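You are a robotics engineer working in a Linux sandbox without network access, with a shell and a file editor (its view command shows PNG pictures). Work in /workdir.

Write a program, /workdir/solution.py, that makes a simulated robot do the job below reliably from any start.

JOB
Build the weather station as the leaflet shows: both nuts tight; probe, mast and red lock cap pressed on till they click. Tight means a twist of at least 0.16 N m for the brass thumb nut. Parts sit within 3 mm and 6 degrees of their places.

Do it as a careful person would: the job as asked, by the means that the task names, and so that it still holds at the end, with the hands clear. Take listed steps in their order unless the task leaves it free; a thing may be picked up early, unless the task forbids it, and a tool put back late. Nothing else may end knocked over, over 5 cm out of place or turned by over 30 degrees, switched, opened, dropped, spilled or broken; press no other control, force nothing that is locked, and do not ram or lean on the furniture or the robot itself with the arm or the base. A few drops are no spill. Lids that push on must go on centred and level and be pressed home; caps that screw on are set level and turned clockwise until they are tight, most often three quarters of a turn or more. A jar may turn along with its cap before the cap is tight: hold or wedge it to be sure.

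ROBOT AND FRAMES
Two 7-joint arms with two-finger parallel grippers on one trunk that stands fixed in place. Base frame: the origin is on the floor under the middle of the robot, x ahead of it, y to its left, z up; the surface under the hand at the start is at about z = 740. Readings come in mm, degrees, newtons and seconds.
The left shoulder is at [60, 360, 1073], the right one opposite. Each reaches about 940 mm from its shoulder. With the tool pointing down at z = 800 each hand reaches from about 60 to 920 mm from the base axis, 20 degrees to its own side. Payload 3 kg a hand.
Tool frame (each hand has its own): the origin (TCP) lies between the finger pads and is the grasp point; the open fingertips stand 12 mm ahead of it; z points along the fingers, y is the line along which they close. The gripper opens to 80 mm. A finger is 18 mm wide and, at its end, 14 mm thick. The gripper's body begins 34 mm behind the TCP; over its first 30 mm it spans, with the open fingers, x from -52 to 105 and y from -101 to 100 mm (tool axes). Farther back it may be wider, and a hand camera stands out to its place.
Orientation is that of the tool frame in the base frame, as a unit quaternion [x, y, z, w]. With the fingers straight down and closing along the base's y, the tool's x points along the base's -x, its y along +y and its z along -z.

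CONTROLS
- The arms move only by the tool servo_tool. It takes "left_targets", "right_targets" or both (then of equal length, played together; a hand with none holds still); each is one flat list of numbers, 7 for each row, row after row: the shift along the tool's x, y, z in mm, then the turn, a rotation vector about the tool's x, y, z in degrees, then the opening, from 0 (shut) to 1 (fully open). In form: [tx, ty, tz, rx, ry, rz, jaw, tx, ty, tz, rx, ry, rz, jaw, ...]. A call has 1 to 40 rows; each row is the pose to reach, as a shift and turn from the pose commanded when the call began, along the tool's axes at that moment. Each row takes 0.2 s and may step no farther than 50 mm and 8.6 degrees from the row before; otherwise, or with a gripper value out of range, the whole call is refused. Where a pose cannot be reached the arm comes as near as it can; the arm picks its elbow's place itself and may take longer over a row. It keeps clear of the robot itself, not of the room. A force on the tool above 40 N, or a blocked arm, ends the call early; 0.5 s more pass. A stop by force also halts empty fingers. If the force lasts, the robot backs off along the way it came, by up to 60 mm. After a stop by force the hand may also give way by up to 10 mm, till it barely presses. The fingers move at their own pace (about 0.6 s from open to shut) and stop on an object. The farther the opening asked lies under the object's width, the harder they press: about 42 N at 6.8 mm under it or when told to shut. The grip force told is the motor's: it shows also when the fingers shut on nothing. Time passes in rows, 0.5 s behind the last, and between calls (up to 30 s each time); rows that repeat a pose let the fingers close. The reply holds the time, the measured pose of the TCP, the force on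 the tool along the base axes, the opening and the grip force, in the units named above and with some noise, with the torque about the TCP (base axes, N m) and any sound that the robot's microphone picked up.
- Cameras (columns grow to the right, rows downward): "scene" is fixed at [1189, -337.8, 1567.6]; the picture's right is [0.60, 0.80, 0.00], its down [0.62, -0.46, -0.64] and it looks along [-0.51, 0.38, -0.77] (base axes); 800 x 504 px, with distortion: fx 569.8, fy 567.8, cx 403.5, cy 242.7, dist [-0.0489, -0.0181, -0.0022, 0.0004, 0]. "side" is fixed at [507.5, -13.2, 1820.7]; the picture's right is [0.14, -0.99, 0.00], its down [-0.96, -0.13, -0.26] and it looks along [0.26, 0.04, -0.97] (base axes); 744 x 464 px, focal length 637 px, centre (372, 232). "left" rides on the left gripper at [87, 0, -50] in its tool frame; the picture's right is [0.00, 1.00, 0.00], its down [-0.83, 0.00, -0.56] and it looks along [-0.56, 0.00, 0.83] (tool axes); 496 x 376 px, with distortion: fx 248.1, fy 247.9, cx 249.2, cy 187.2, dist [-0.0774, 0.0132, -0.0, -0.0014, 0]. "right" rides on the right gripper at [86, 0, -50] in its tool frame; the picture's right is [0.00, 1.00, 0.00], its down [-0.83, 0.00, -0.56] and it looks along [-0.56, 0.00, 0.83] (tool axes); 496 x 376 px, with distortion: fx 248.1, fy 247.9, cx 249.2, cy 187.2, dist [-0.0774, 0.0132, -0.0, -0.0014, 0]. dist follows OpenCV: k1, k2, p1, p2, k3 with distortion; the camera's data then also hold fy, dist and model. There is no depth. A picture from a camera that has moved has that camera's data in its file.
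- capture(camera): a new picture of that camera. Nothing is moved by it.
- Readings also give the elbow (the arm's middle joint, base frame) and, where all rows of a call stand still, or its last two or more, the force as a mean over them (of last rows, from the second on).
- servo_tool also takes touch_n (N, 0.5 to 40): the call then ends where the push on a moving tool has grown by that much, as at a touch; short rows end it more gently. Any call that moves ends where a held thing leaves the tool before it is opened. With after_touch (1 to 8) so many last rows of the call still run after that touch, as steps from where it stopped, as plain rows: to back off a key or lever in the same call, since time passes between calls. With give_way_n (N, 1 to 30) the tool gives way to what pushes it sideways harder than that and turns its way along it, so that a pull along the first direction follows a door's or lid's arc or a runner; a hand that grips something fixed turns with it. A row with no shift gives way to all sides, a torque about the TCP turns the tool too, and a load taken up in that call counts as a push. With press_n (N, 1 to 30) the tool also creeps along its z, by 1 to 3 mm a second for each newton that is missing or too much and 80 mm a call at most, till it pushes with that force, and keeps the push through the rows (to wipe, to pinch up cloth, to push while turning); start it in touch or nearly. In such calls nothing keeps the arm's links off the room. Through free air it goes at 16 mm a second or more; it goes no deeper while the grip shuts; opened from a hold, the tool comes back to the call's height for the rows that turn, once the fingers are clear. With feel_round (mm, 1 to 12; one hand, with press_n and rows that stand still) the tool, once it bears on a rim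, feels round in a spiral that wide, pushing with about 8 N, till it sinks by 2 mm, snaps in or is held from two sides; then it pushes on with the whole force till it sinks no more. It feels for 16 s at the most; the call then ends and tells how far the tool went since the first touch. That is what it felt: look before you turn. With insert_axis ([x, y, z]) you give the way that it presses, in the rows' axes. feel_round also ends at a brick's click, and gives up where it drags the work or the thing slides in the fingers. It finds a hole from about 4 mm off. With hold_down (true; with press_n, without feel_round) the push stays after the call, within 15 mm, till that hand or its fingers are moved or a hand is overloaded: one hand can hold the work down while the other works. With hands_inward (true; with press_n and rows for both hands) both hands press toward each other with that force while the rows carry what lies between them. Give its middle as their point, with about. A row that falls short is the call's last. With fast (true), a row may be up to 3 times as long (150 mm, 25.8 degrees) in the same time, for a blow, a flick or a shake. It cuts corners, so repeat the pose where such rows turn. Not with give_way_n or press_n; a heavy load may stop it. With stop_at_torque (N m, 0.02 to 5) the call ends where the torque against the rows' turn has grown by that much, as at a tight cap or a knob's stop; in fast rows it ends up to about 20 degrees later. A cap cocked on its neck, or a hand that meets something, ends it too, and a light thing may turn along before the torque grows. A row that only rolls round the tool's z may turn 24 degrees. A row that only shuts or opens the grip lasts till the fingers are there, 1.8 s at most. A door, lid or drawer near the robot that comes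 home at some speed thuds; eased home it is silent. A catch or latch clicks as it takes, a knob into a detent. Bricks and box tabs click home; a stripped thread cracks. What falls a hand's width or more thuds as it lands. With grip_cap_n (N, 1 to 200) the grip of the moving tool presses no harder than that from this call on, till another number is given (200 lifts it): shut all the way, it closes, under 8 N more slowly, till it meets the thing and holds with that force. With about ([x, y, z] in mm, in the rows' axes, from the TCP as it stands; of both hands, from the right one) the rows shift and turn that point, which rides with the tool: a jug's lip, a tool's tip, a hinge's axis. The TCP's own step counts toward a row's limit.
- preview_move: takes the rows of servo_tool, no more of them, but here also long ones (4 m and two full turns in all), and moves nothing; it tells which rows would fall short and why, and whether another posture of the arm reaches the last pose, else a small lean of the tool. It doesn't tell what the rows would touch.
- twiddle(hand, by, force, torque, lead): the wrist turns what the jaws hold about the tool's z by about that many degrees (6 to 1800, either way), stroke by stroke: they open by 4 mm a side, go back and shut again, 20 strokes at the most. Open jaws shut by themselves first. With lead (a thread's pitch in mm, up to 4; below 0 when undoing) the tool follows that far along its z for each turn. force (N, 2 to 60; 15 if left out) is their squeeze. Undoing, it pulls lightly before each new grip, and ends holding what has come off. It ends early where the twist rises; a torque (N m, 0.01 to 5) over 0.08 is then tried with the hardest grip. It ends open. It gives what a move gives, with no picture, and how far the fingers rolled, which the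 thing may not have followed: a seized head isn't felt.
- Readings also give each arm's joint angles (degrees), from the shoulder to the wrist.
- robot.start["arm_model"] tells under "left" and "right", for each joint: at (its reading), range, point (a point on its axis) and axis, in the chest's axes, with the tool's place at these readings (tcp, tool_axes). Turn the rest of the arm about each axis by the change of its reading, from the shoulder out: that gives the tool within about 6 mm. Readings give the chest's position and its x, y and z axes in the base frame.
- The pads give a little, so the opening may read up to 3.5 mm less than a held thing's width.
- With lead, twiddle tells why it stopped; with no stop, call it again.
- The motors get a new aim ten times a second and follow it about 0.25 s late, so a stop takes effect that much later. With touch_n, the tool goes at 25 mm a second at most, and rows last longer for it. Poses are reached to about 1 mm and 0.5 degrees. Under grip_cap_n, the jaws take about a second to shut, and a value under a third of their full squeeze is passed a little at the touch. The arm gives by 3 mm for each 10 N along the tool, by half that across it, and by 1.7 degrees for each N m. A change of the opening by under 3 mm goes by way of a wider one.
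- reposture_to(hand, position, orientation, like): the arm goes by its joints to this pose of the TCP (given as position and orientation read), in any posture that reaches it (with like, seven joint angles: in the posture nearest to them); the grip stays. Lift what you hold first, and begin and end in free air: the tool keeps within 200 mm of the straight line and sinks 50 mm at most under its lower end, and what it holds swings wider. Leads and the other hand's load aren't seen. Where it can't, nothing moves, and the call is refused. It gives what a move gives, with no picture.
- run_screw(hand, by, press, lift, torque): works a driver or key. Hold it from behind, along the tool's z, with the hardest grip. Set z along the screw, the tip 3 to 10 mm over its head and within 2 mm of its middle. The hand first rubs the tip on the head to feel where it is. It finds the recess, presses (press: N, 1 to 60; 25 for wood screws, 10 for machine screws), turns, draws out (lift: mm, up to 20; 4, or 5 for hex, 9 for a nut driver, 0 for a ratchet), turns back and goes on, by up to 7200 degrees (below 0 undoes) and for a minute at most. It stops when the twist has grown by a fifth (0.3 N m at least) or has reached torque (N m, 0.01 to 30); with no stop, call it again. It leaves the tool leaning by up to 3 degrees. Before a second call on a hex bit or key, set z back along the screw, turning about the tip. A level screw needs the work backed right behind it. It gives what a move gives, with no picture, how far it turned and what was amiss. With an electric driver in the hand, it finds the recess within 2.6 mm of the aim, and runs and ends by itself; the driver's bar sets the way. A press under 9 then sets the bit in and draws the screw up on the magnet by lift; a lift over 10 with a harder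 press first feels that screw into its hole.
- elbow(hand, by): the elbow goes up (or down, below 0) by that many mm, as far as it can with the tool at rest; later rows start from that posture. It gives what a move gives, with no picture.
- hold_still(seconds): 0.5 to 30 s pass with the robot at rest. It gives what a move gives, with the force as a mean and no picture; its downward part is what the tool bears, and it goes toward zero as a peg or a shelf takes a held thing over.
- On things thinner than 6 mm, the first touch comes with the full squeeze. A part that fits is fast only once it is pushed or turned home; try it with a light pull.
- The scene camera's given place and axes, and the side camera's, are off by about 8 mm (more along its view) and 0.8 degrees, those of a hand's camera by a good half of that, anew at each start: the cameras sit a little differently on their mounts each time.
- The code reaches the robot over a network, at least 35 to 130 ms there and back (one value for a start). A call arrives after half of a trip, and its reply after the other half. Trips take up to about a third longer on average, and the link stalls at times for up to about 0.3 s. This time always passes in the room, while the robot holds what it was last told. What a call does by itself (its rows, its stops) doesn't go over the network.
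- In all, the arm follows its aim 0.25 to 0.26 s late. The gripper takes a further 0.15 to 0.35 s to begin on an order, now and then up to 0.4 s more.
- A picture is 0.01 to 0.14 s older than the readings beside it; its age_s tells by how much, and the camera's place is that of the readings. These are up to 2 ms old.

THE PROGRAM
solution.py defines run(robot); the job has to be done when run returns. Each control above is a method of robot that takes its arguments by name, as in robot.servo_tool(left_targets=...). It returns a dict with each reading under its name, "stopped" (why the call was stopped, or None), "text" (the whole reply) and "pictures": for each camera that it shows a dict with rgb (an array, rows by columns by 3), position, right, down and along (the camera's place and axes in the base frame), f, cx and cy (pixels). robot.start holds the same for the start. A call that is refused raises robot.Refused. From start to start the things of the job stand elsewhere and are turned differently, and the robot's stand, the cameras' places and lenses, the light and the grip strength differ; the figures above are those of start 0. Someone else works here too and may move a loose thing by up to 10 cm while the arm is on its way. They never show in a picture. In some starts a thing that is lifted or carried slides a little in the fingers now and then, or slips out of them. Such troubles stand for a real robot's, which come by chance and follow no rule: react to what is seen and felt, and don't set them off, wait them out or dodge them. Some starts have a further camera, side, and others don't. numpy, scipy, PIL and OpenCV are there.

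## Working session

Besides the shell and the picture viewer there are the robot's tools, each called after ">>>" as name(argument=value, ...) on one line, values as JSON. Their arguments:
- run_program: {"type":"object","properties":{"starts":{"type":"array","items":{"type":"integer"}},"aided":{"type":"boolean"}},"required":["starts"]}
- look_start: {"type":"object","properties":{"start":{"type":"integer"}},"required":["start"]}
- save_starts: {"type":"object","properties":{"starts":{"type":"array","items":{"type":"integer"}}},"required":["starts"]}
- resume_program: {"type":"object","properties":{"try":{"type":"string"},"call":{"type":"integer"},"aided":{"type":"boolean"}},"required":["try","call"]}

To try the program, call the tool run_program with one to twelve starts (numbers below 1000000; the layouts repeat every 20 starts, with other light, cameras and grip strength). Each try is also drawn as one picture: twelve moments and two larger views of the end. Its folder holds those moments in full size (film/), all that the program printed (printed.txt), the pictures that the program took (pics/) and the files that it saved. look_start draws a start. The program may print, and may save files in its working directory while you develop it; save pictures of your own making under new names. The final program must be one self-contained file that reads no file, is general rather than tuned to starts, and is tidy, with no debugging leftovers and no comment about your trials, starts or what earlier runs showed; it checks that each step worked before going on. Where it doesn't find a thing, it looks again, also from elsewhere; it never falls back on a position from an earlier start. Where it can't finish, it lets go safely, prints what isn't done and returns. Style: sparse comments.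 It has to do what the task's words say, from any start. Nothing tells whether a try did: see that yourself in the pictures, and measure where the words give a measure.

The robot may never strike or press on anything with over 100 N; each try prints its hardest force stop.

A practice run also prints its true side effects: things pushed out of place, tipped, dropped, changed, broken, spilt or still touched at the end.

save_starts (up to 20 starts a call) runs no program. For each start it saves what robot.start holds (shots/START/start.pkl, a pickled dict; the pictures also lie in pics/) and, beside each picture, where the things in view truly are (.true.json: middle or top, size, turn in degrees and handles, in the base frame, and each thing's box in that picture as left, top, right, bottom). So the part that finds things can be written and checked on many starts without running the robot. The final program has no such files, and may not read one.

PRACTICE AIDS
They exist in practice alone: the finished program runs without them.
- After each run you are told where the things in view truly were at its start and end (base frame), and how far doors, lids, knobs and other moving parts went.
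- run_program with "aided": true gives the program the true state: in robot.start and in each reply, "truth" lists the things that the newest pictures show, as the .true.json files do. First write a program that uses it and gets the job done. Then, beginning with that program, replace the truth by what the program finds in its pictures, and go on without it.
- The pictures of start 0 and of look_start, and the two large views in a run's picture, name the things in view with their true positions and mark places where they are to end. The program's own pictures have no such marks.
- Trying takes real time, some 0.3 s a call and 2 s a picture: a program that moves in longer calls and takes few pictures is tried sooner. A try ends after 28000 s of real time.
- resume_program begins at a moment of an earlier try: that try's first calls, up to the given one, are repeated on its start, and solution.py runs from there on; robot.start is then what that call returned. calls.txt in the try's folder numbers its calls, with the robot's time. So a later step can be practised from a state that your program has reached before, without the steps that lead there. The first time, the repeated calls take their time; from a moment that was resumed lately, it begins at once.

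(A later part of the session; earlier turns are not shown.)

```bash
cd /workdir && for s in 0 6 7 9 11; do echo == $s; grep -n "TROUBLE\|^search\|^close\|^threaded\|^handover\|^aside\|^carry\|STRAIN\|DROP\|SKIP\|TESTCARRY" runs/027_start$s/log.txt | cut -c1-130 | head -64; done
```

```text
== 0
59:carry [-32   0   0] left [-42.  -0. 117.] 0
242:DROP plate [758.61  39.79 924.7 ]
244:TROUBLE the plate slipped out of the fingers
262:TROUBLE the station is not to be seen
280:TROUBLE the station is not to be seen
298:TROUBLE the station is not to be seen
316:TROUBLE the station is not to be seen
334:TROUBLE the station is not to be seen
374:search plate [758.6   40.07 841.06] 0.45 [904.09 -51.56 762.59]
375:threaded 0.68 [758.76  39.88 845.97] 0.17
420:DROP nut [677.    74.74 901.63]
422:TROUBLE the nut slipped out of the fingers
452:search nut [758.27  40.02 874.26] 0.61 [680.12  71.19 753.71]
453:threaded 0.00 [756.35  81.1  879.58] 3.32
480:close nut 0.57 [680.04  71.21 754.61] [0. 0. 1.]
758:TESTCARRY bearing [765.13  45.53 747.96]
759:carry [-50. 130.   0.] right [ 24.11  -0.   124.97] 36
772:TESTCARRY [714.89 171.28 747.96] -83.99
773:carry [  50.24 -125.74    0.  ] right [ 24.11  -0.   124.97] 36
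786:TESTCARRY [766.04  41.96 747.96] -83.66
858:DROP cup [754.24 -92.65 920.96]
860:TROUBLE the cup slipped out of the fingers
891:search cup [728.23 -79.28 747.96] 0.46 [ 693.71 -207.11  756.84]
918:close cup 0.38 [ 693.74 -206.92  756.84] [ 0.98 -0.21  0.  ]
930:DROP cup [ 676.15 -263.43  814.43]
932:TROUBLE the cup slipped out of the fingers
962:search cup [ 679.13 -291.73  747.96] 0.38 [ 715.88 -294.76  754.96]
989:close cup 0.40 [ 715.7  -294.91  754.96] [ 0.86 -0.52  0.  ]
1024:handover right cost 83.25 gap 11.57 at [658.45 127.68 867.96] [ 0.2   0.13 -0.97] [-0.16 -0.97 -0.16]
1070:handover right cost 51.50 gap 26.67 at [ 660.63 -202.32  957.96] [ 0.17  0.54 -0.83] [-0.24 -0.83 -0.49]
1129:DROP cap [734.48  -8.95 984.91]
1131:TROUBLE the cap slipped out of the fingers
1154:search cap [766.73  42.76 947.07] 0.41 [645.3  -31.03 759.96]
1155:threaded 0.00 [767.58  41.78 940.55] 2.93
1177:close cap 0.57 [645.93 -31.52 759.96] [0. 0. 1.]
== 6
60:carry [-30   0   0] left [-42.  -0. 117.] 0
85:DROP probe [800.   -13.36 892.29]
87:TROUBLE the probe slipped out of the fingers
119:search probe [759.05  58.62 760.95] 0.41 [846.93  11.52 756.61]
120:threaded 0.00 [758.82  59.15 776.93] 1.17
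128:close probe 0.43 [846.82  11.59 756.61] [-0.55  0.83  0.  ]
138:search probe [846.82  11.59 748.95] 0.37 [846.6   11.8  756.61]
146:close probe 0.41 [846.69  11.61 756.61] [-0.56  0.83  0.  ]
176:search probe [758.97  58.96 760.95] 0.40 [846.65  11.36 756.61]
177:threaded 0.00 [758.92  58.72 776.36] 1.04
185:close probe 0.41 [846.56  11.53 756.61] [-0.56  0.83  0.  ]
192:search probe [841.97  51.19 748.95] 0.34 [846.02  11.51 756.61]
200:close probe 0.40 [846.28  11.64 756.61] [-0.54  0.84  0.  ]
215:search probe [ 839.44 -168.8   748.95] 0.32 [847.04  11.93 756.61]
222:close probe 0.38 [846.83  11.83 756.61] [-0.56  0.83  0.  ]
235:search probe [661.98  53.25 748.95] 0.39 [846.84  11.71 756.61]
241:close probe 0.40 [846.67  11.75 756.61] [-0.56  0.83  0.  ]
260:search probe [ 659.46 -166.73  748.95] 0.21 [846.71  11.74 756.61]
267:close probe 0.33 [846.45  11.51 756.61] [-0.56  0.83  0.  ]
281:search probe [844.5  271.17 748.95] 0.39 [846.88  10.24 756.61]
289:close probe 0.40 [846.62  11.71 756.61] [-0.53  0.85  0.  ]
303:search probe [664.51 273.24 748.95] 0.20 [846.69  11.38 756.61]
309:close probe 0.36 [846.7   11.66 756.61] [-0.55  0.83  0.  ]
319:search probe [ 836.92 -388.78  748.95] 0.00 None
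331:search probe [ 656.93 -386.72  748.95] 0.00 None
340:search probe [847.03 491.16 748.95] 0.00 None
350:search probe [667.04 493.23 748.95] 0.00 None
353:SKIP there is no way to grip the probe
400:TROUBLE the plate slipped out of the fingers
440:search plate [755.96  58.25 791.33] 0.60 [644.32  50.89 767.49]
441:threaded 0.14 [758.82  58.46 807.59] 7.40
462:close plate 0.61 [644.6   51.32 767.45] [-0.26  0.    0.96]
555:TROUBLE the plate is not where it was
591:search plate [670.72 393.38 748.95] 0.64 [666.9  315.97 757.45]
606:close plate 0.68 [666.89 316.08 757.45] [0. 0. 1.]
647:DROP roof [793.83 190.96 926.38]
649:TROUBLE the roof slipped out of the fingers
689:search roof [756.19  58.14 859.09] 0.65 [794.24 190.2  761.54]
690:threaded 0.00 [755.05  59.29 863.53] 1.64
705:close roof 0.71 [793.99 189.81 762.48] [0.02 0.12 0.99]
1021:TESTCARRY bearing [755.17  57.94 748.95]
1022:carry [-50. 130.   0.] left [ 32.73   0.   126.46] 6
1043:TESTCARRY [785.79  72.47 748.95] -65.93
1044:carry [-30.62 -14.53   0.  ] left [-24.11   0.   125.16] 36
1057:TESTCARRY [749.92  70.8  748.95] -67.71
1070:TROUBLE the bearing slipped out of the fingers
1099:search bearing [749.92  70.8  887.7 ] 0.41 [704.36  48.54 760.01]
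1100:threaded 0.00 [750.45  70.47 917.46] 1.74
1109:close bearing 0.00 None None
1138:search bearing [754.01   2.17 748.95] 0.29 [757.32 -28.76 752.45]
1155:close bearing 0.31 [757.5  -28.68 752.45] [0. 0. 1.]
1158:carry [  0. 160.   0.] left [ 32.73   0.   126.46] 6
1179:TROUBLE the station is not to be seen
1207:search bearing [757.5  -28.68 748.95] 0.26 [757.61 -28.81 752.45]
1214:TROUBLE the right hand was stopped on its way
1245:search bearing [757.5  -28.68 748.95] 0.15 [ 667.36 -105.55  760.01]
1270:search bearing [841.97  51.19 748.95] 0.56 [725.71 115.97 760.01]
1276:TROUBLE the left hand was stopped on its way
1303:search bearing [757.5  -28.68 748.95] 0.09 [ 675.44 -101.63  774.01]
1329:search bearing [841.97  51.19 748.95] 0.32 [741.26 143.99 773.01]
1337:close bearing 0.00 None None
1349:search bearing [661.98  53.25 748.95] 0.00 None
1359:search bearing [ 839.44 -168.8   748.95] 0.00 None
1377:TROUBLE the station is not to be seen
== 7
61:carry [-30   0   0] left [-42.  -0. 117.] 0
420:DROP nut [664.39   3.42 853.99]
422:TROUBLE the nut slipped out of the fingers
453:search nut [673.23   4.02 748.93] 0.49 [664.66   3.26 755.58]
480:close nut 0.51 [664.59   3.39 755.58] [0. 0. 1.]
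619:TESTCARRY mast [754.16  44.23 748.93]
620:carry [-50. 130.   0.] left [ -0.     0.   126.64] 0
634:TESTCARRY [703.62 172.43 748.93] -90.90
635:carry [  50.55 -128.21    0.  ] left [ -0.     0.   126.64] 0
648:TESTCARRY [753.75  44.46 748.93] -90.80
693:DROP bearing [759.7  -86.36 846.5 ]
695:TROUBLE the bearing slipped out of the fingers
725:search bearing [760.35 -76.58 748.93] 0.26 [759.58 -85.54 758.43]
742:close bearing 0.28 [759.58 -85.57 758.43] [0. 0. 1.]
842:DROP cup [ 822.92 -184.51  814.36]
844:TROUBLE the cup slipped out of the fingers
873:search cup [ 836.18 -166.9   748.93] 0.39 [ 864.26 -223.73  755.93]
897:close cup 0.39 [ 864.29 -223.82  755.93] [0.96 0.28 0.  ]
932:handover right cost 51.12 gap 13.80 at [ 689.86 -200.15  838.93] [-0.06  0.86 -0.5 ] [ 0.16 -0.53 -0.84]
933:aside right 41.46 [ 756.95 -333.85  755.36]
978:search cup [ 772.21 -360.32  748.93] 0.39 [ 768.49 -356.23  756.33]
1005:close cup 0.38 [ 768.56 -356.2   756.16] [0.93 0.36 0.04]
1008:handover right cost 56.32 gap 13.80 at [ 689.86 -200.15  838.93] [-0.06  0.86 -0.5 ] [ 0.16 -0.53 -0.84]
1070:DROP cap [685.3  -74.75 939.62]
1072:TROUBLE the cap slipped out of the fingers
1096:search cap [691.21 -64.88 748.93] 0.52 [676.   -88.38 760.93]
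1123:close cap 0.59 [675.89 -88.39 760.93] [0. 0. 1.]
== 9
61:carry [-30   0   0] left [-42.  -0. 117.] 0
86:DROP probe [836.35 -84.62 831.75]
88:TROUBLE the probe slipped out of the fingers
110:search probe [841.02 -86.38 748.67] 0.46 [842.41 -83.94 776.67]
124:close probe 0.47 [842.11 -83.93 776.67] [0. 0. 1.]
600:DROP mast [783.09 -24.59 967.72]
602:TROUBLE the mast slipped out of the fingers
632:search mast [752.66  44.03 887.22] 0.19 [694.94  45.62 757.54]
633:threaded 0.00 [752.63  44.49 884.88] 1.47
660:close mast 0.15 [695.52  45.74 757.54] [-0.11  0.99  0.  ]
689:search mast [760.62  23.92 748.67] 0.17 [695.29  25.67 757.54]
716:close mast 0.13 [693.36  59.32 757.54] [0.19 0.98 0.  ]
739:search mast [839.9   39.63 748.67] 0.04 [ 840.68 -149.03  788.67]
766:search mast [659.9   39.66 748.67] 0.16 [585.58  90.18 748.54]
796:search mast [ 839.86 -180.37  748.67] 0.29 [ 869.07 -187.82  757.54]
820:close mast 0.39 [ 867.64 -187.15  759.69] [ 0.49 -0.84 -0.24]
823:handover right cost 66.32 gap 30.00 at [689.93 209.66 868.67] [ 0.12  0.73 -0.68] [-0.23 -0.72 -0.66]
883:DROP bearing [760.69 -86.98 818.78]
885:TROUBLE the bearing slipped out of the fingers
915:search bearing [759.42 -85.76 748.67] 0.24 [760.22 -85.87 758.17]
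934:close bearing 0.27 [760.27 -85.87 758.17] [0. 0. 1.]
960:search bearing [752.27  43.99 887.22] 0.31 [760.17 -86.3  758.17]
961:threaded 0.00 [752.51  46.04 940.24] 3.47
982:close bearing 0.29 [760.41 -86.08 758.17] [0. 0. 1.]
1059:DROP cup [ 745.84 -122.32  860.27]
1061:TROUBLE the cup slipped out of the fingers
1092:search cup [ 723.63 -141.02  748.67] 0.37 [ 746.89 -208.33  755.67]
1119:close cup 0.40 [ 746.67 -208.05  755.67] [-0.94 -0.34  0.  ]
1133:DROP cup [709.92 -72.76 921.26]
1135:TROUBLE the cup slipped out of the fingers
1166:search cup [686.15 -54.84 748.67] 0.23 [ 666.07 -130.88  755.67]
1193:close cup 0.27 [ 661.43 -131.04  755.67] [-1.   -0.01  0.  ]
1233:handover left cost 49.61 gap 27.95 at [ 654.85 -200.33  898.67] [-0.15 -0.84 -0.52] [-0.04  0.6  -0.8 ]
1239:TROUBLE the fingers met something above the cup
1269:search cup [ 660.63 -131.15  748.67] 0.17 [ 660.9  -131.72  767.55]
1296:close cup 0.18 [ 646.7  -108.15  755.67] [0.4  0.91 0.  ]
1327:search cup [ 659.86 -180.34  748.67] 0.18 [ 654.06 -130.11  765.1 ]
1354:close cup 0.20 [ 645.35 -113.72  755.67] [0.07 1.   0.  ]
1384:search cup [751.36  44.53 946.06] 0.09 [732.53   0.47 770.55]
1385:threaded 0.00 [751.58  28.11 946.65] 4.39
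1417:search cup [659.9   39.66 748.67] 0.27 [ 645.31 -119.58  755.67]
1445:close cup 0.27 [ 661.99 -130.98  755.67] [-1.   -0.03  0.  ]
1448:handover left cost 54.18 gap 22.31 at [654.88 -50.33 838.67] [-0.15 -0.84 -0.52] [ 0.06  0.57 -0.82]
1454:TROUBLE the fingers met something above the cup
1485:search cup [ 662.05 -131.08  748.67] 0.19 [ 645.16 -113.45  755.67]
1512:close cup 0.27 [ 662.05 -131.13  755.67] [-1.   -0.03  0.  ]
1543:search cup [ 659.86 -180.34  748.67] 0.20 [ 655.87 -130.99  763.54]
1570:close cup 0.24 [ 644.46 -115.    757.65] [-0.06  0.99  0.1 ]
1600:search cup [751.19  44.43 946.87] 0.00 None
1601:threaded 0.00 [750.39  28.17 940.51] 6.54
1633:search cup [659.9   39.66 748.67] 0.27 [ 645.45 -119.1   755.67]
1661:close cup 0.27 [ 662.11 -131.12  755.67] [-1.   -0.03  0.  ]
1686:search cup [ 839.86 -180.37  748.67] 0.26 [ 661.86 -130.71  755.67]
1713:close cup 0.21 [ 645.45 -113.32  755.67] [0.08 1.   0.  ]
1740:search cup [839.9   39.63 748.67] 0.07 [724.73  50.52 770.55]
1762:search cup [ 659.82 -400.34  748.67] 0.17 [ 726.23 -242.45  774.12]
1789:close cup 0.09 [ 742.61 -219.56  757.55] [-0.48 -0.88  0.  ]
1808:search cup [ 839.82 -400.37  748.67] 0.07 [ 750.61 -222.64  769.67]
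1838:search cup [659.94 259.66 748.67] 0.11 [721.82 106.65 771.55]
1867:search cup [839.94 259.63 748.67] 0.10 [725.48 130.   755.67]
1871:search cup [659.98 479.66 748.67] 0.00 None
1877:search cup [839.98 479.63 748.67] 0.00 None
1880:handover right cost 57.86 gap 14.12 at [ 689.85 -200.34  838.67] [-0.06  0.86 -0.5 ] [ 0.16 -0.53 -0.84]
1886:TROUBLE the fingers met something above the cup
== 11
60:carry [-30   0   0] left [-42.  -0. 117.] 0
88:DROP probe [833.4  -94.34 856.97]
90:TROUBLE the probe slipped out of the fingers
117:search probe [822.49 -71.27 749.45] 0.40 [ 847.72 -125.27  761.41]
133:close probe 0.43 [ 848.14 -125.12  760.48] [ 0.31 -0.94 -0.15]
136:handover right cost 119.31 gap 18.92 at [654.42 121.25 839.45] [ 0.18  0.82 -0.54] [ 0.01 -1.   -0.07]
496:DROP nut [680.42  -4.03 867.05]
498:TROUBLE the nut slipped out of the fingers
528:search nut [753.29  36.46 887.97] 0.58 [662.96  -4.7  756.1 ]
529:threaded 0.00 [752.53  -3.56 883.99] 1.78
556:close nut 0.54 [663.04  -4.57 756.1 ] [0. 0. 1.]
682:TESTCARRY mast [751.08  34.77 749.45]
683:carry [-50. 130.   0.] left [ -0.     0.   126.68] 0
697:TESTCARRY [700.13 165.29 749.45] -90.09
698:carry [  50.95 -130.51    0.  ] left [ -0.     0.   126.68] 0
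711:TESTCARRY [752.43  33.21 749.45] -90.40
724:DROP mast [796.63 -69.77 908.  ]
726:TROUBLE the mast slipped out of the fingers
756:search mast [792.36 -56.09 749.45] 0.22 [797.22 -68.99 789.45]
783:close mast 0.28 [797.26 -68.95 789.45] [0. 0. 1.]
987:DROP cap [751.86  34.51 999.01]
989:TROUBLE the cap slipped out of the fingers
1001:search cap [751.88  32.92 948.24] 0.00 None
1002:threaded 0.00 [751.18  32.96 941.4 ] 1.21
1013:search cap [751.76  34.13 749.45] 0.00 None
1020:search cap [838.39  29.16 749.45] 0.00 None
1031:search cap [658.4   31.2  749.45] 0.00 None
1042:search cap [840.88 249.14 749.45] 0.00 None
1053:search cap [660.9  251.18 749.45] 0.00 None
1064:search cap [ 835.9  -190.83  749.45] 0.00 None
1075:search cap [ 655.91 -188.79  749.45] 0.00 None
1080:search cap [843.38 469.13 749.45] 0.00 None
1084:search cap [663.39 471.17 749.45] 0.00 None
1091:search cap [ 833.41 -410.81  749.45] 0.00 None
1097:search cap [ 653.42 -408.77  749.45] 0.00 None
1098:SKIP a cap is lost
```

```bash
cd /workdir; ls; wc -l src/*.py; ls runs | tail -15
```

```text
build.py
dev
lg.sh
lib_dev.py
mont.py
pics
runs
shots
show.sh
solution.py
src
src_015
src_020
src_021
src_023
src_024
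src_025
src_026
src_027
start0
   207 src/a_geom.py
   149 src/b_kit.py
   520 src/c_view.py
   265 src/d_arm.py
   364 src/e_plan.py
   260 src/f_job.py
   448 src/g_build.py
    32 src/z_dev.py
  2245 total
025_start6
025_start7
025_start8
025_start9
026_start42
026_start43
026_start44
026_start45
026_start48
026_start50
027_start0
027_start11
027_start6
027_start7
027_start9
```

```bash
cd /workdir; cat src/a_geom.py src/b_kit.py
```

```text
"""Builds the weather station: probe, louvre plates, roof, nuts, mast, bearing, hub, cups and cap.

The hand cameras are calibrated on the kit itself, and parts are found by fitting their outlines
to the pictures. Lengths are in mm, angles in degrees, poses are 4x4 matrices.
"""
import collections
import copy
import functools
import itertools

import cv2
import numpy as np
from numpy.linalg import inv, norm
from scipy.optimize import least_squares
from scipy.spatial import ConvexHull, cKDTree
from scipy.spatial.transform import Rotation

UP = np.array([0.0, 0.0, 1.0])


class Trouble(Exception):
    """A step did not work out."""


class Stuck(Exception):
    """There is no point in trying again."""


# ---------------------------------------------------------------- geometry

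def frame(shift=(0, 0, 0), turn=(0, 0, 0)):
    pose = np.eye(4)
    pose[:3, :3] = Rotation.from_rotvec(turn, degrees=True).as_matrix()
    pose[:3, 3] = shift
    return pose


def at(x=0.0, y=0.0, z=0.0, yaw=0.0):
    return frame((x, y, z), (0, 0, yaw))


def tool_pose(position, yaw=0.0, lean=0.0):
    """Fingers down, then leant towards the heading yaw; the camera trails behind."""
    return at(*position, yaw) @ frame(turn=(0, 180 - lean, 0))


def moved(pose, points):
    return points @ pose[:3, :3].T + pose[:3, 3]


def nudged(pose, shift=(0, 0, 0), turn=(0, 0, 0)):
    """The pose shifted, and turned about its own origin, along the base axes."""
    result = frame(pose[:3, 3] + shift, turn)
    result[:3, :3] = result[:3, :3] @ pose[:3, :3]
    return result


def turn_of(pose):
    return Rotation.from_matrix(pose[:3, :3]).as_rotvec(degrees=True)


def yaw_of(pose):
    return np.degrees(np.arctan2(pose[1, 0] - pose[0, 1], pose[0, 0] + pose[1, 1]))


def tilt_of(pose):
    return np.degrees(np.arccos(np.clip(pose[2, 2], -1, 1)))


def wrap(angle, period=360.0):
    return (angle + period / 2) % period - period / 2


def unit(vector):
    return vector / (norm(vector) + 1e-9)


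def across(vector, axis):
    return vector - axis * (vector @ axis)


def limited(vector, length):
    return vector * min(1.0, length / (norm(vector) + 1e-9))


def at_height(pose, height):
    return nudged(pose, (height - pose[2, 3]) * UP)


def levelled(pose):
    return at(*pose[:3, 3], yaw_of(pose))


def apart(a, b):
    """A distance between poses that counts a degree as a millimetre."""
    return norm(a[:3, 3] - b[:3, 3]) + np.degrees(np.arccos(np.clip(((a * b)[:3, :3].sum() - 1) / 2, -1, 1)))


def circle(radius, z, x=0.0, y=0.0):
    n = 4 * int(np.clip(2.5 + radius / 3, 3, 8))
    a = np.arange(n) * 2 * np.pi / n
    radius = radius / (1 - (np.pi / n) ** 2 / 3)
    return np.c_[x + radius * np.cos(a), y + radius * np.sin(a), np.full(n, z)]


def rounded(length, width, radius, z):
    ring = circle(radius, z)
    signs = [(1, 1), (-1, 1), (-1, -1), (1, -1)]
    quarter = len(ring) // 4
    return np.vstack([np.roll(ring, -i * quarter, 0)[:quarter + 1]
                      + [sx * (length / 2 - radius), sy * (width / 2 - radius), 0]
                      for i, (sx, sy) in enumerate(signs)])


def lathe(*profile, x=0.0):
    return np.vstack([circle(radius, z, x) for radius, z in profile])


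def box(xs, ys, zs):
    return np.stack(np.meshgrid(xs, ys, zs, indexing='ij'), -1).reshape(-1, 3).astype(float)


def lattice(span, pitch=1.0, heights=(0,)):
    steps = np.arange(-span, span + pitch / 2, pitch)
    return box(steps, steps, heights)


def along(a, b, pitch=2.5):
    """Samples of the segment from a to b: point, direction and the length each stands for."""
    length = norm(b - a)
    n = int(np.ceil(length / pitch))
    return [[*(a + (b - a) * (i + 0.5) / n), *((b - a) / length), length / n] for i in range(n)]


class Solid:
    """A convex piece, with samples of its edges and its skin."""

    def __init__(self, points, colour=None, drawn=True, rim_coloured=True):
        hull = ConvexHull(points)
        normals = hull.equations[:, :3]
        self.colour = colour
        self.planes = np.unique(hull.equations.round(5), axis=0)
        self.middle = (points.min(0) + points.max(0)) / 2
        self.radius = norm(points - self.middle, axis=1).max()
        self.edges = np.array([
            [*sample, *normals[i], *normals[j]]
            for i, corners in enumerate(hull.simplices) for k, j in enumerate(hull.neighbors[i])
            if drawn and j > i and normals[i] @ normals[j] < 0.9999
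            for sample in along(*points[np.delete(corners, k)])]).reshape(-1, 13)
        a, b, c = points[hull.simplices].transpose(1, 0, 2)
        area = np.cumsum(norm(np.cross(b - a, c - a), axis=1)) / 2
        count = np.arange(int(area[-1] / 9) + 8) + 0.5
        face = np.searchsorted(area, count / len(count) * area[-1])
        u, v = np.sqrt(count * 0.7549 % 1)[:, None], (count * 0.5698 % 1)[:, None]
        self.skin = a[face] * (1 - u) + b[face] * u * (1 - v) + c[face] * u * v
        self.normals = normals[face] * (rim_coloured | (np.abs(normals[face, 2:]) > 0.9))
        self.cloud = np.vstack([self.skin, points[hull.vertices]])

    def gap(self, points):
        return (points @ self.planes[:, :3].T + self.planes[:, 3]).max(1)

    def hides(self, points, eye, margin):
        start = points @ self.planes[:, :3].T + self.planes[:, 3] - margin
        rate = self.planes[:, :3] @ eye + self.planes[:, 3] - margin - start
        rate[np.abs(rate) < 1e-9] = 1e-9
        cut = -start / rate
        return np.where(rate < 0, cut, 0).max(1).clip(0) < np.where(rate > 0, cut, 1).min(1).clip(None, 1)


class Shape:
    """Convex pieces, and the lines that show on them (rims of holes and the like)."""

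    def __init__(self, solids, marks=(), creased=False):
        self.solids = solids
        self.cloud = np.vstack([s.cloud for s in solids])
        self.middle = (self.cloud.min(0) + self.cloud.max(0)) / 2
        self.radius = norm(self.cloud - self.middle, axis=1).max()
        self.middles = np.array([s.middle for s in solids])
        self.radii = np.array([s.radius for s in solids])
        self.edges = np.vstack([s.edges for s in solids])
        self.creases = creased & (np.abs((self.edges[:, 7:10] * self.edges[:, 10:]).sum(1)) < 0.01)
        self.marks = np.array([sample for loop in marks for a, b in zip(loop, np.roll(loop, -1, 0))
                               for sample in along(a, b)]).reshape(-1, 7)

    def outline(self, eye):
        sight = eye - self.edges[:, :3]
        one, other = ((sight * self.edges[:, i:i + 3]).sum(1) > 0 for i in (7, 10))
        return np.vstack([self.edges[(one != other) | (one & self.creases), :7], self.marks])

    def hides(self, points, eye, margin):
        hidden = np.zeros(len(points), bool)
        sight = points - eye
        towards = self.middles - eye
        aside = (towards ** 2).sum(1) - (sight @ towards.T) ** 2 / (sight ** 2).sum(1)[:, None]
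        for solid, near in zip(self.solids, (aside < (self.radii + 2) ** 2).T):
            if near.any():
                hidden[near] |= solid.hides(points[near], eye, margin)
        return hidden

    def gap(self, points):
        least = 30.0
        for solid in self.solids:
            near = points[norm(points - solid.middle, axis=1) < solid.radius + least]
            if len(near):
                least = min(least, solid.gap(near).min())
        return least


# ---------------------------------------------------------------- the kit and the hand

SPAN = 42.0         # rods, either side of the foot's middle
ROD_TOP = 139.0
SOCKET_RADIUS = 17.8
RODS = (-SPAN, SPAN)
THIRDS = (-120, 120, 0)
BOWL = frame((46.5, -6.1, 7), (-90, 0, 0))


def cup_bowl():
    return moved(BOWL, lathe(*[(17.8 * np.cos(a), 17.8 * np.sin(a)) for a in np.radians([0, 18, 36, 54, 72, 86])]))


def hub_socket(angle):
    square = np.array([(1, 1, 0), (-1, 1, 0), (-1, -1, 0), (1, -1, 0)]) * 4.05
    return moved(at(yaw=angle) @ at(SOCKET_RADIUS, 0, 12), square)


def louvre():
    return np.vstack([rounded(129.6, 57.8, 28.8, 0), rounded(129.6, 57.8, 28.8, 7.5), rounded(119, 47, 23.4, 12)])


SHAPES = {
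    'foot': Shape(
        [Solid(np.vstack([rounded(149, 84.4, 9.6, z) for z in (0, 14)]), 'green', drawn=False),
         Solid(lathe((7.9, 14), (7.9, 28)))]
        + [Solid(lathe((2.9, 30), (2.9, ROD_TOP - 1), (1.8, ROD_TOP), x=x)) for x in RODS]
        + [Solid(lathe((6.5, 14), (6.5, 30), x=x), drawn=False) for x in RODS],
        [rounded(148.6, 84.2, 9.4, 14), circle(3.3, 28)]),
    'plate': Shape([Solid(louvre(), 'white')] + [Solid(lathe((7, 12), (7, 17), x=x), drawn=False) for x in RODS],
                   [circle(12.8, z) for z in (0, 12)] + [circle(3.7, z, x) for x in RODS for z in (0, 17)]),
    'roof': Shape([Solid(louvre(), 'teal')],
                  [circle(radius, z, x) for radius, x in ((5.1, 0), (3.6, -SPAN), (3.6, SPAN)) for z in (0, 12)]),
    'nut': Shape([Solid(lathe((11.2, 4.2), (11.2, 13.3)), 'brass'), Solid(lathe((7.4, 0), (7.4, 4.2)), 'brass')],
                 [circle(*ring) for ring in ((11.15, 13.3), (3.85, 13.3), (11.15, 4.2), (7.35, 0), (3.5, 0))]),
    'probe': Shape([Solid(lathe((7.5, 19.6), (7.5, 39.7), (4.9, 44)), 'brass'),
                    Solid(lathe((7.6, 0), (7.6, 19.6)), 'black'),
                    Solid(lathe((1.75, -12), (1.75, 0)))]),
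    'mast': Shape([Solid(lathe((8.8, 0), (8.8, 40)), 'steel'),
                   Solid(lathe((3.6, 40), (3.6, 61.7))),
                   Solid(lathe((2.3, 61.7), (2.3, 69), (1.7, 70))),
                   Solid(lathe((4.5, -10), (4.5, 0)))]),
    'bearing': Shape([Solid(lathe((11, 0), (11, 7)), 'seal', rim_coloured=False)],
                     [circle(radius, 7) for radius in (4, 5.8, 9.34)]),
    'hub': Shape([Solid(lathe((25.7, 0), (25.7, 12)), 'orange')], [circle(4, 12)] + [hub_socket(a) for a in THIRDS]),
    'cup': Shape([Solid(cup_bowl(), 'black'),
                  Solid(box((-5.8, 5.8), (-5.8, 5.8), (0, 14)), 'black'),
                  Solid(box((5.8, 30), (-2.6, 2.6), (4.8, 9.4)), 'black'),
                  Solid(box((-3.65, 3.65), (-3.65, 3.65), (-10, 0)), 'black')],
                 [moved(BOWL, circle(16.1, 0))], creased=True),
    'cap': Shape([Solid(lathe((6.6, 0), (7.45, 0.9), (7.45, 19.6), (5.2, 24)), 'red')]),
}

HOLDERS = {
    'probe': Shape([Solid(lathe((11, -14), (11, 0)), 'wood')]),
    'mast': Shape([Solid(lathe((12.9, -12), (12.9, 0)), 'wood')]),
    'bearing': Shape([Solid(box((-5.5, 5.5), (-16, 16), (-6, 0)), 'wood')]),
    'cup': Shape([Solid(box((-9.1, 9.1), (-9.1, 9.1), (-18, 0)), 'wood')]),
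}

HOLDER_HEIGHT = {'probe': 14, 'mast': 12, 'bearing': 6, 'cup': 18}
BOARD = Shape([Solid(box((-420, 420), (-150, 150), (-9, 0)), drawn=False)], [rounded(828, 288, 5, 0)])
BOARD_RIM = Shape(BOARD.solids, [rounded(828, 288, 5, 0), rounded(840, 300, 9, 0), rounded(840, 300, 9, -9)])
CLICKING = ('probe', 'mast', 'cap')
REVERSIBLE = {'bearing': 7, 'hub': 12}     # either side may be up; their thickness
LOUVRES = ('plate', 'roof')
ROTOR = ('hub', 'cup')
COUNT = {'roof': 1, 'plate': 5, 'foot': 1, 'hub': 1, 'cup': 3, 'cap': 1, 'bearing': 1, 'probe': 1, 'mast': 1, 'nut': 2}
PERIOD = {'foot': 180, 'plate': 180, 'roof': 180, 'hub': 120, 'cup': 360}     # the others are round

# The likeness from which on a part counts as seen; small and dark parts show fewer of their edges.
SURE = dict.fromkeys(COUNT, 0.3) | {'plate': 0.38, 'roof': 0.38, 'hub': 0.36, 'foot': 0.27, 'cup': 0.24, 'bearing': 0.19}

# Each colour is a measure of log(red / green), log(green / blue) and log brightness, taken
# relative to the mat, with the least value that a part of that colour shows.
COLOURS = {
    'white': (lambda a, b, v: v - 2 * np.maximum(b - 0.15, 0) - 2 * np.abs(a - 0.05), -0.9),
    'teal': (lambda a, b, v: -a, 0.3),
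    'green': (lambda a, b, v: 4 * np.maximum(0.2 - np.abs(a + 0.2), 0), 0.1),
    'brass': (lambda a, b, v: b - 2 * np.maximum(a - 0.45, 0) + 2 * np.maximum(v - 0.5, 0), 0.25),
    'seal': (lambda a, b, v: a - b, 0.08),
    'red': (lambda a, b, v: a - b, 0.4),
    'orange': (lambda a, b, v: a + b / 2, 0.4),
    'black': (lambda a, b, v: -v, 0.2),
    'steel': (lambda a, b, v: 2 * np.minimum(a, 0.2) + np.minimum(-v, 0.5) - np.maximum(b - 0.4, 0), -0.6),
    'wood': (lambda a, b, v: a + b, 0.2),
}

FINGER = Shape([Solid(box((-9, 9), (0, 14), (-6, 12)), drawn=False),
                Solid(np.vstack([box((-9, 9), (9, 15.5), (-6,)), box((-10.5, 10.5), (18, 26.5), (-23, -36))]),
                      drawn=False)])
PALM = Shape([Solid(np.vstack([box((-20, 20), (-101, 101), (-34,)), box((-27, 27), (-103, 103), (-67,)),
                               box((-32, 32), (-103, 103), (-105,))]), drawn=False),
              Solid(box((-52, -20), (-17, 17), (-45, -80)), drawn=False),
              Solid(box((72, 105), (-15, 15), (-34, -66)), drawn=False),
              Solid(np.vstack([box((25, 35), (-8, 8), (-78, -92)), box((80, 95), (-8, 8), (-55, -68))]), drawn=False),
              Solid(lathe((50, -100), (55, -260)), drawn=False)])


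def finger_poses(tool, opening):
    return [tool @ at(0, opening / 2), tool @ at(0, -opening / 2, 0, 180)]


def hand_parts(tool, opening):
    return [Part('palm', tool, PALM)] + [Part('finger', pose, FINGER) for pose in finger_poses(tool, opening)]


class Part:
    def __init__(self, kind, pose, shape=None):
        self.kind = kind
        self.pose = pose
        self.shape = shape or SHAPES[kind]

    @property
    def position(self):
        return self.pose[:3, 3]

    @property
    def middle(self):
        return moved(self.pose, self.shape.middle)

    def cloud(self):
        return moved(self.pose, self.shape.cloud)


def shifted(parts, shift):
    return [Part(part.kind, nudged(part.pose, shift), part.shape) for part in parts]


def holder_of(part):
    return Part('holder', levelled(part.pose), HOLDERS[part.kind])


def ground(board, points):
    """The height of the mat or, beside it, of the table under the points."""
    return board[2, 3] - 9 * (np.abs(moved(inv(board), points)[..., :2]) > (421, 151)).any(-1)


def on_table(board, points):
    """Which points lie over the table, short of the leaflet."""
    x, y, _ = moved(inv(board), points).T
    return (np.abs(x) < 560) & (y > -205) & (y < np.where(np.abs(x) < 235, 166, 200))


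def clearance(board, part):
    cloud = part.cloud()
    return (cloud[:, 2] - ground(board, cloud)).min()
```

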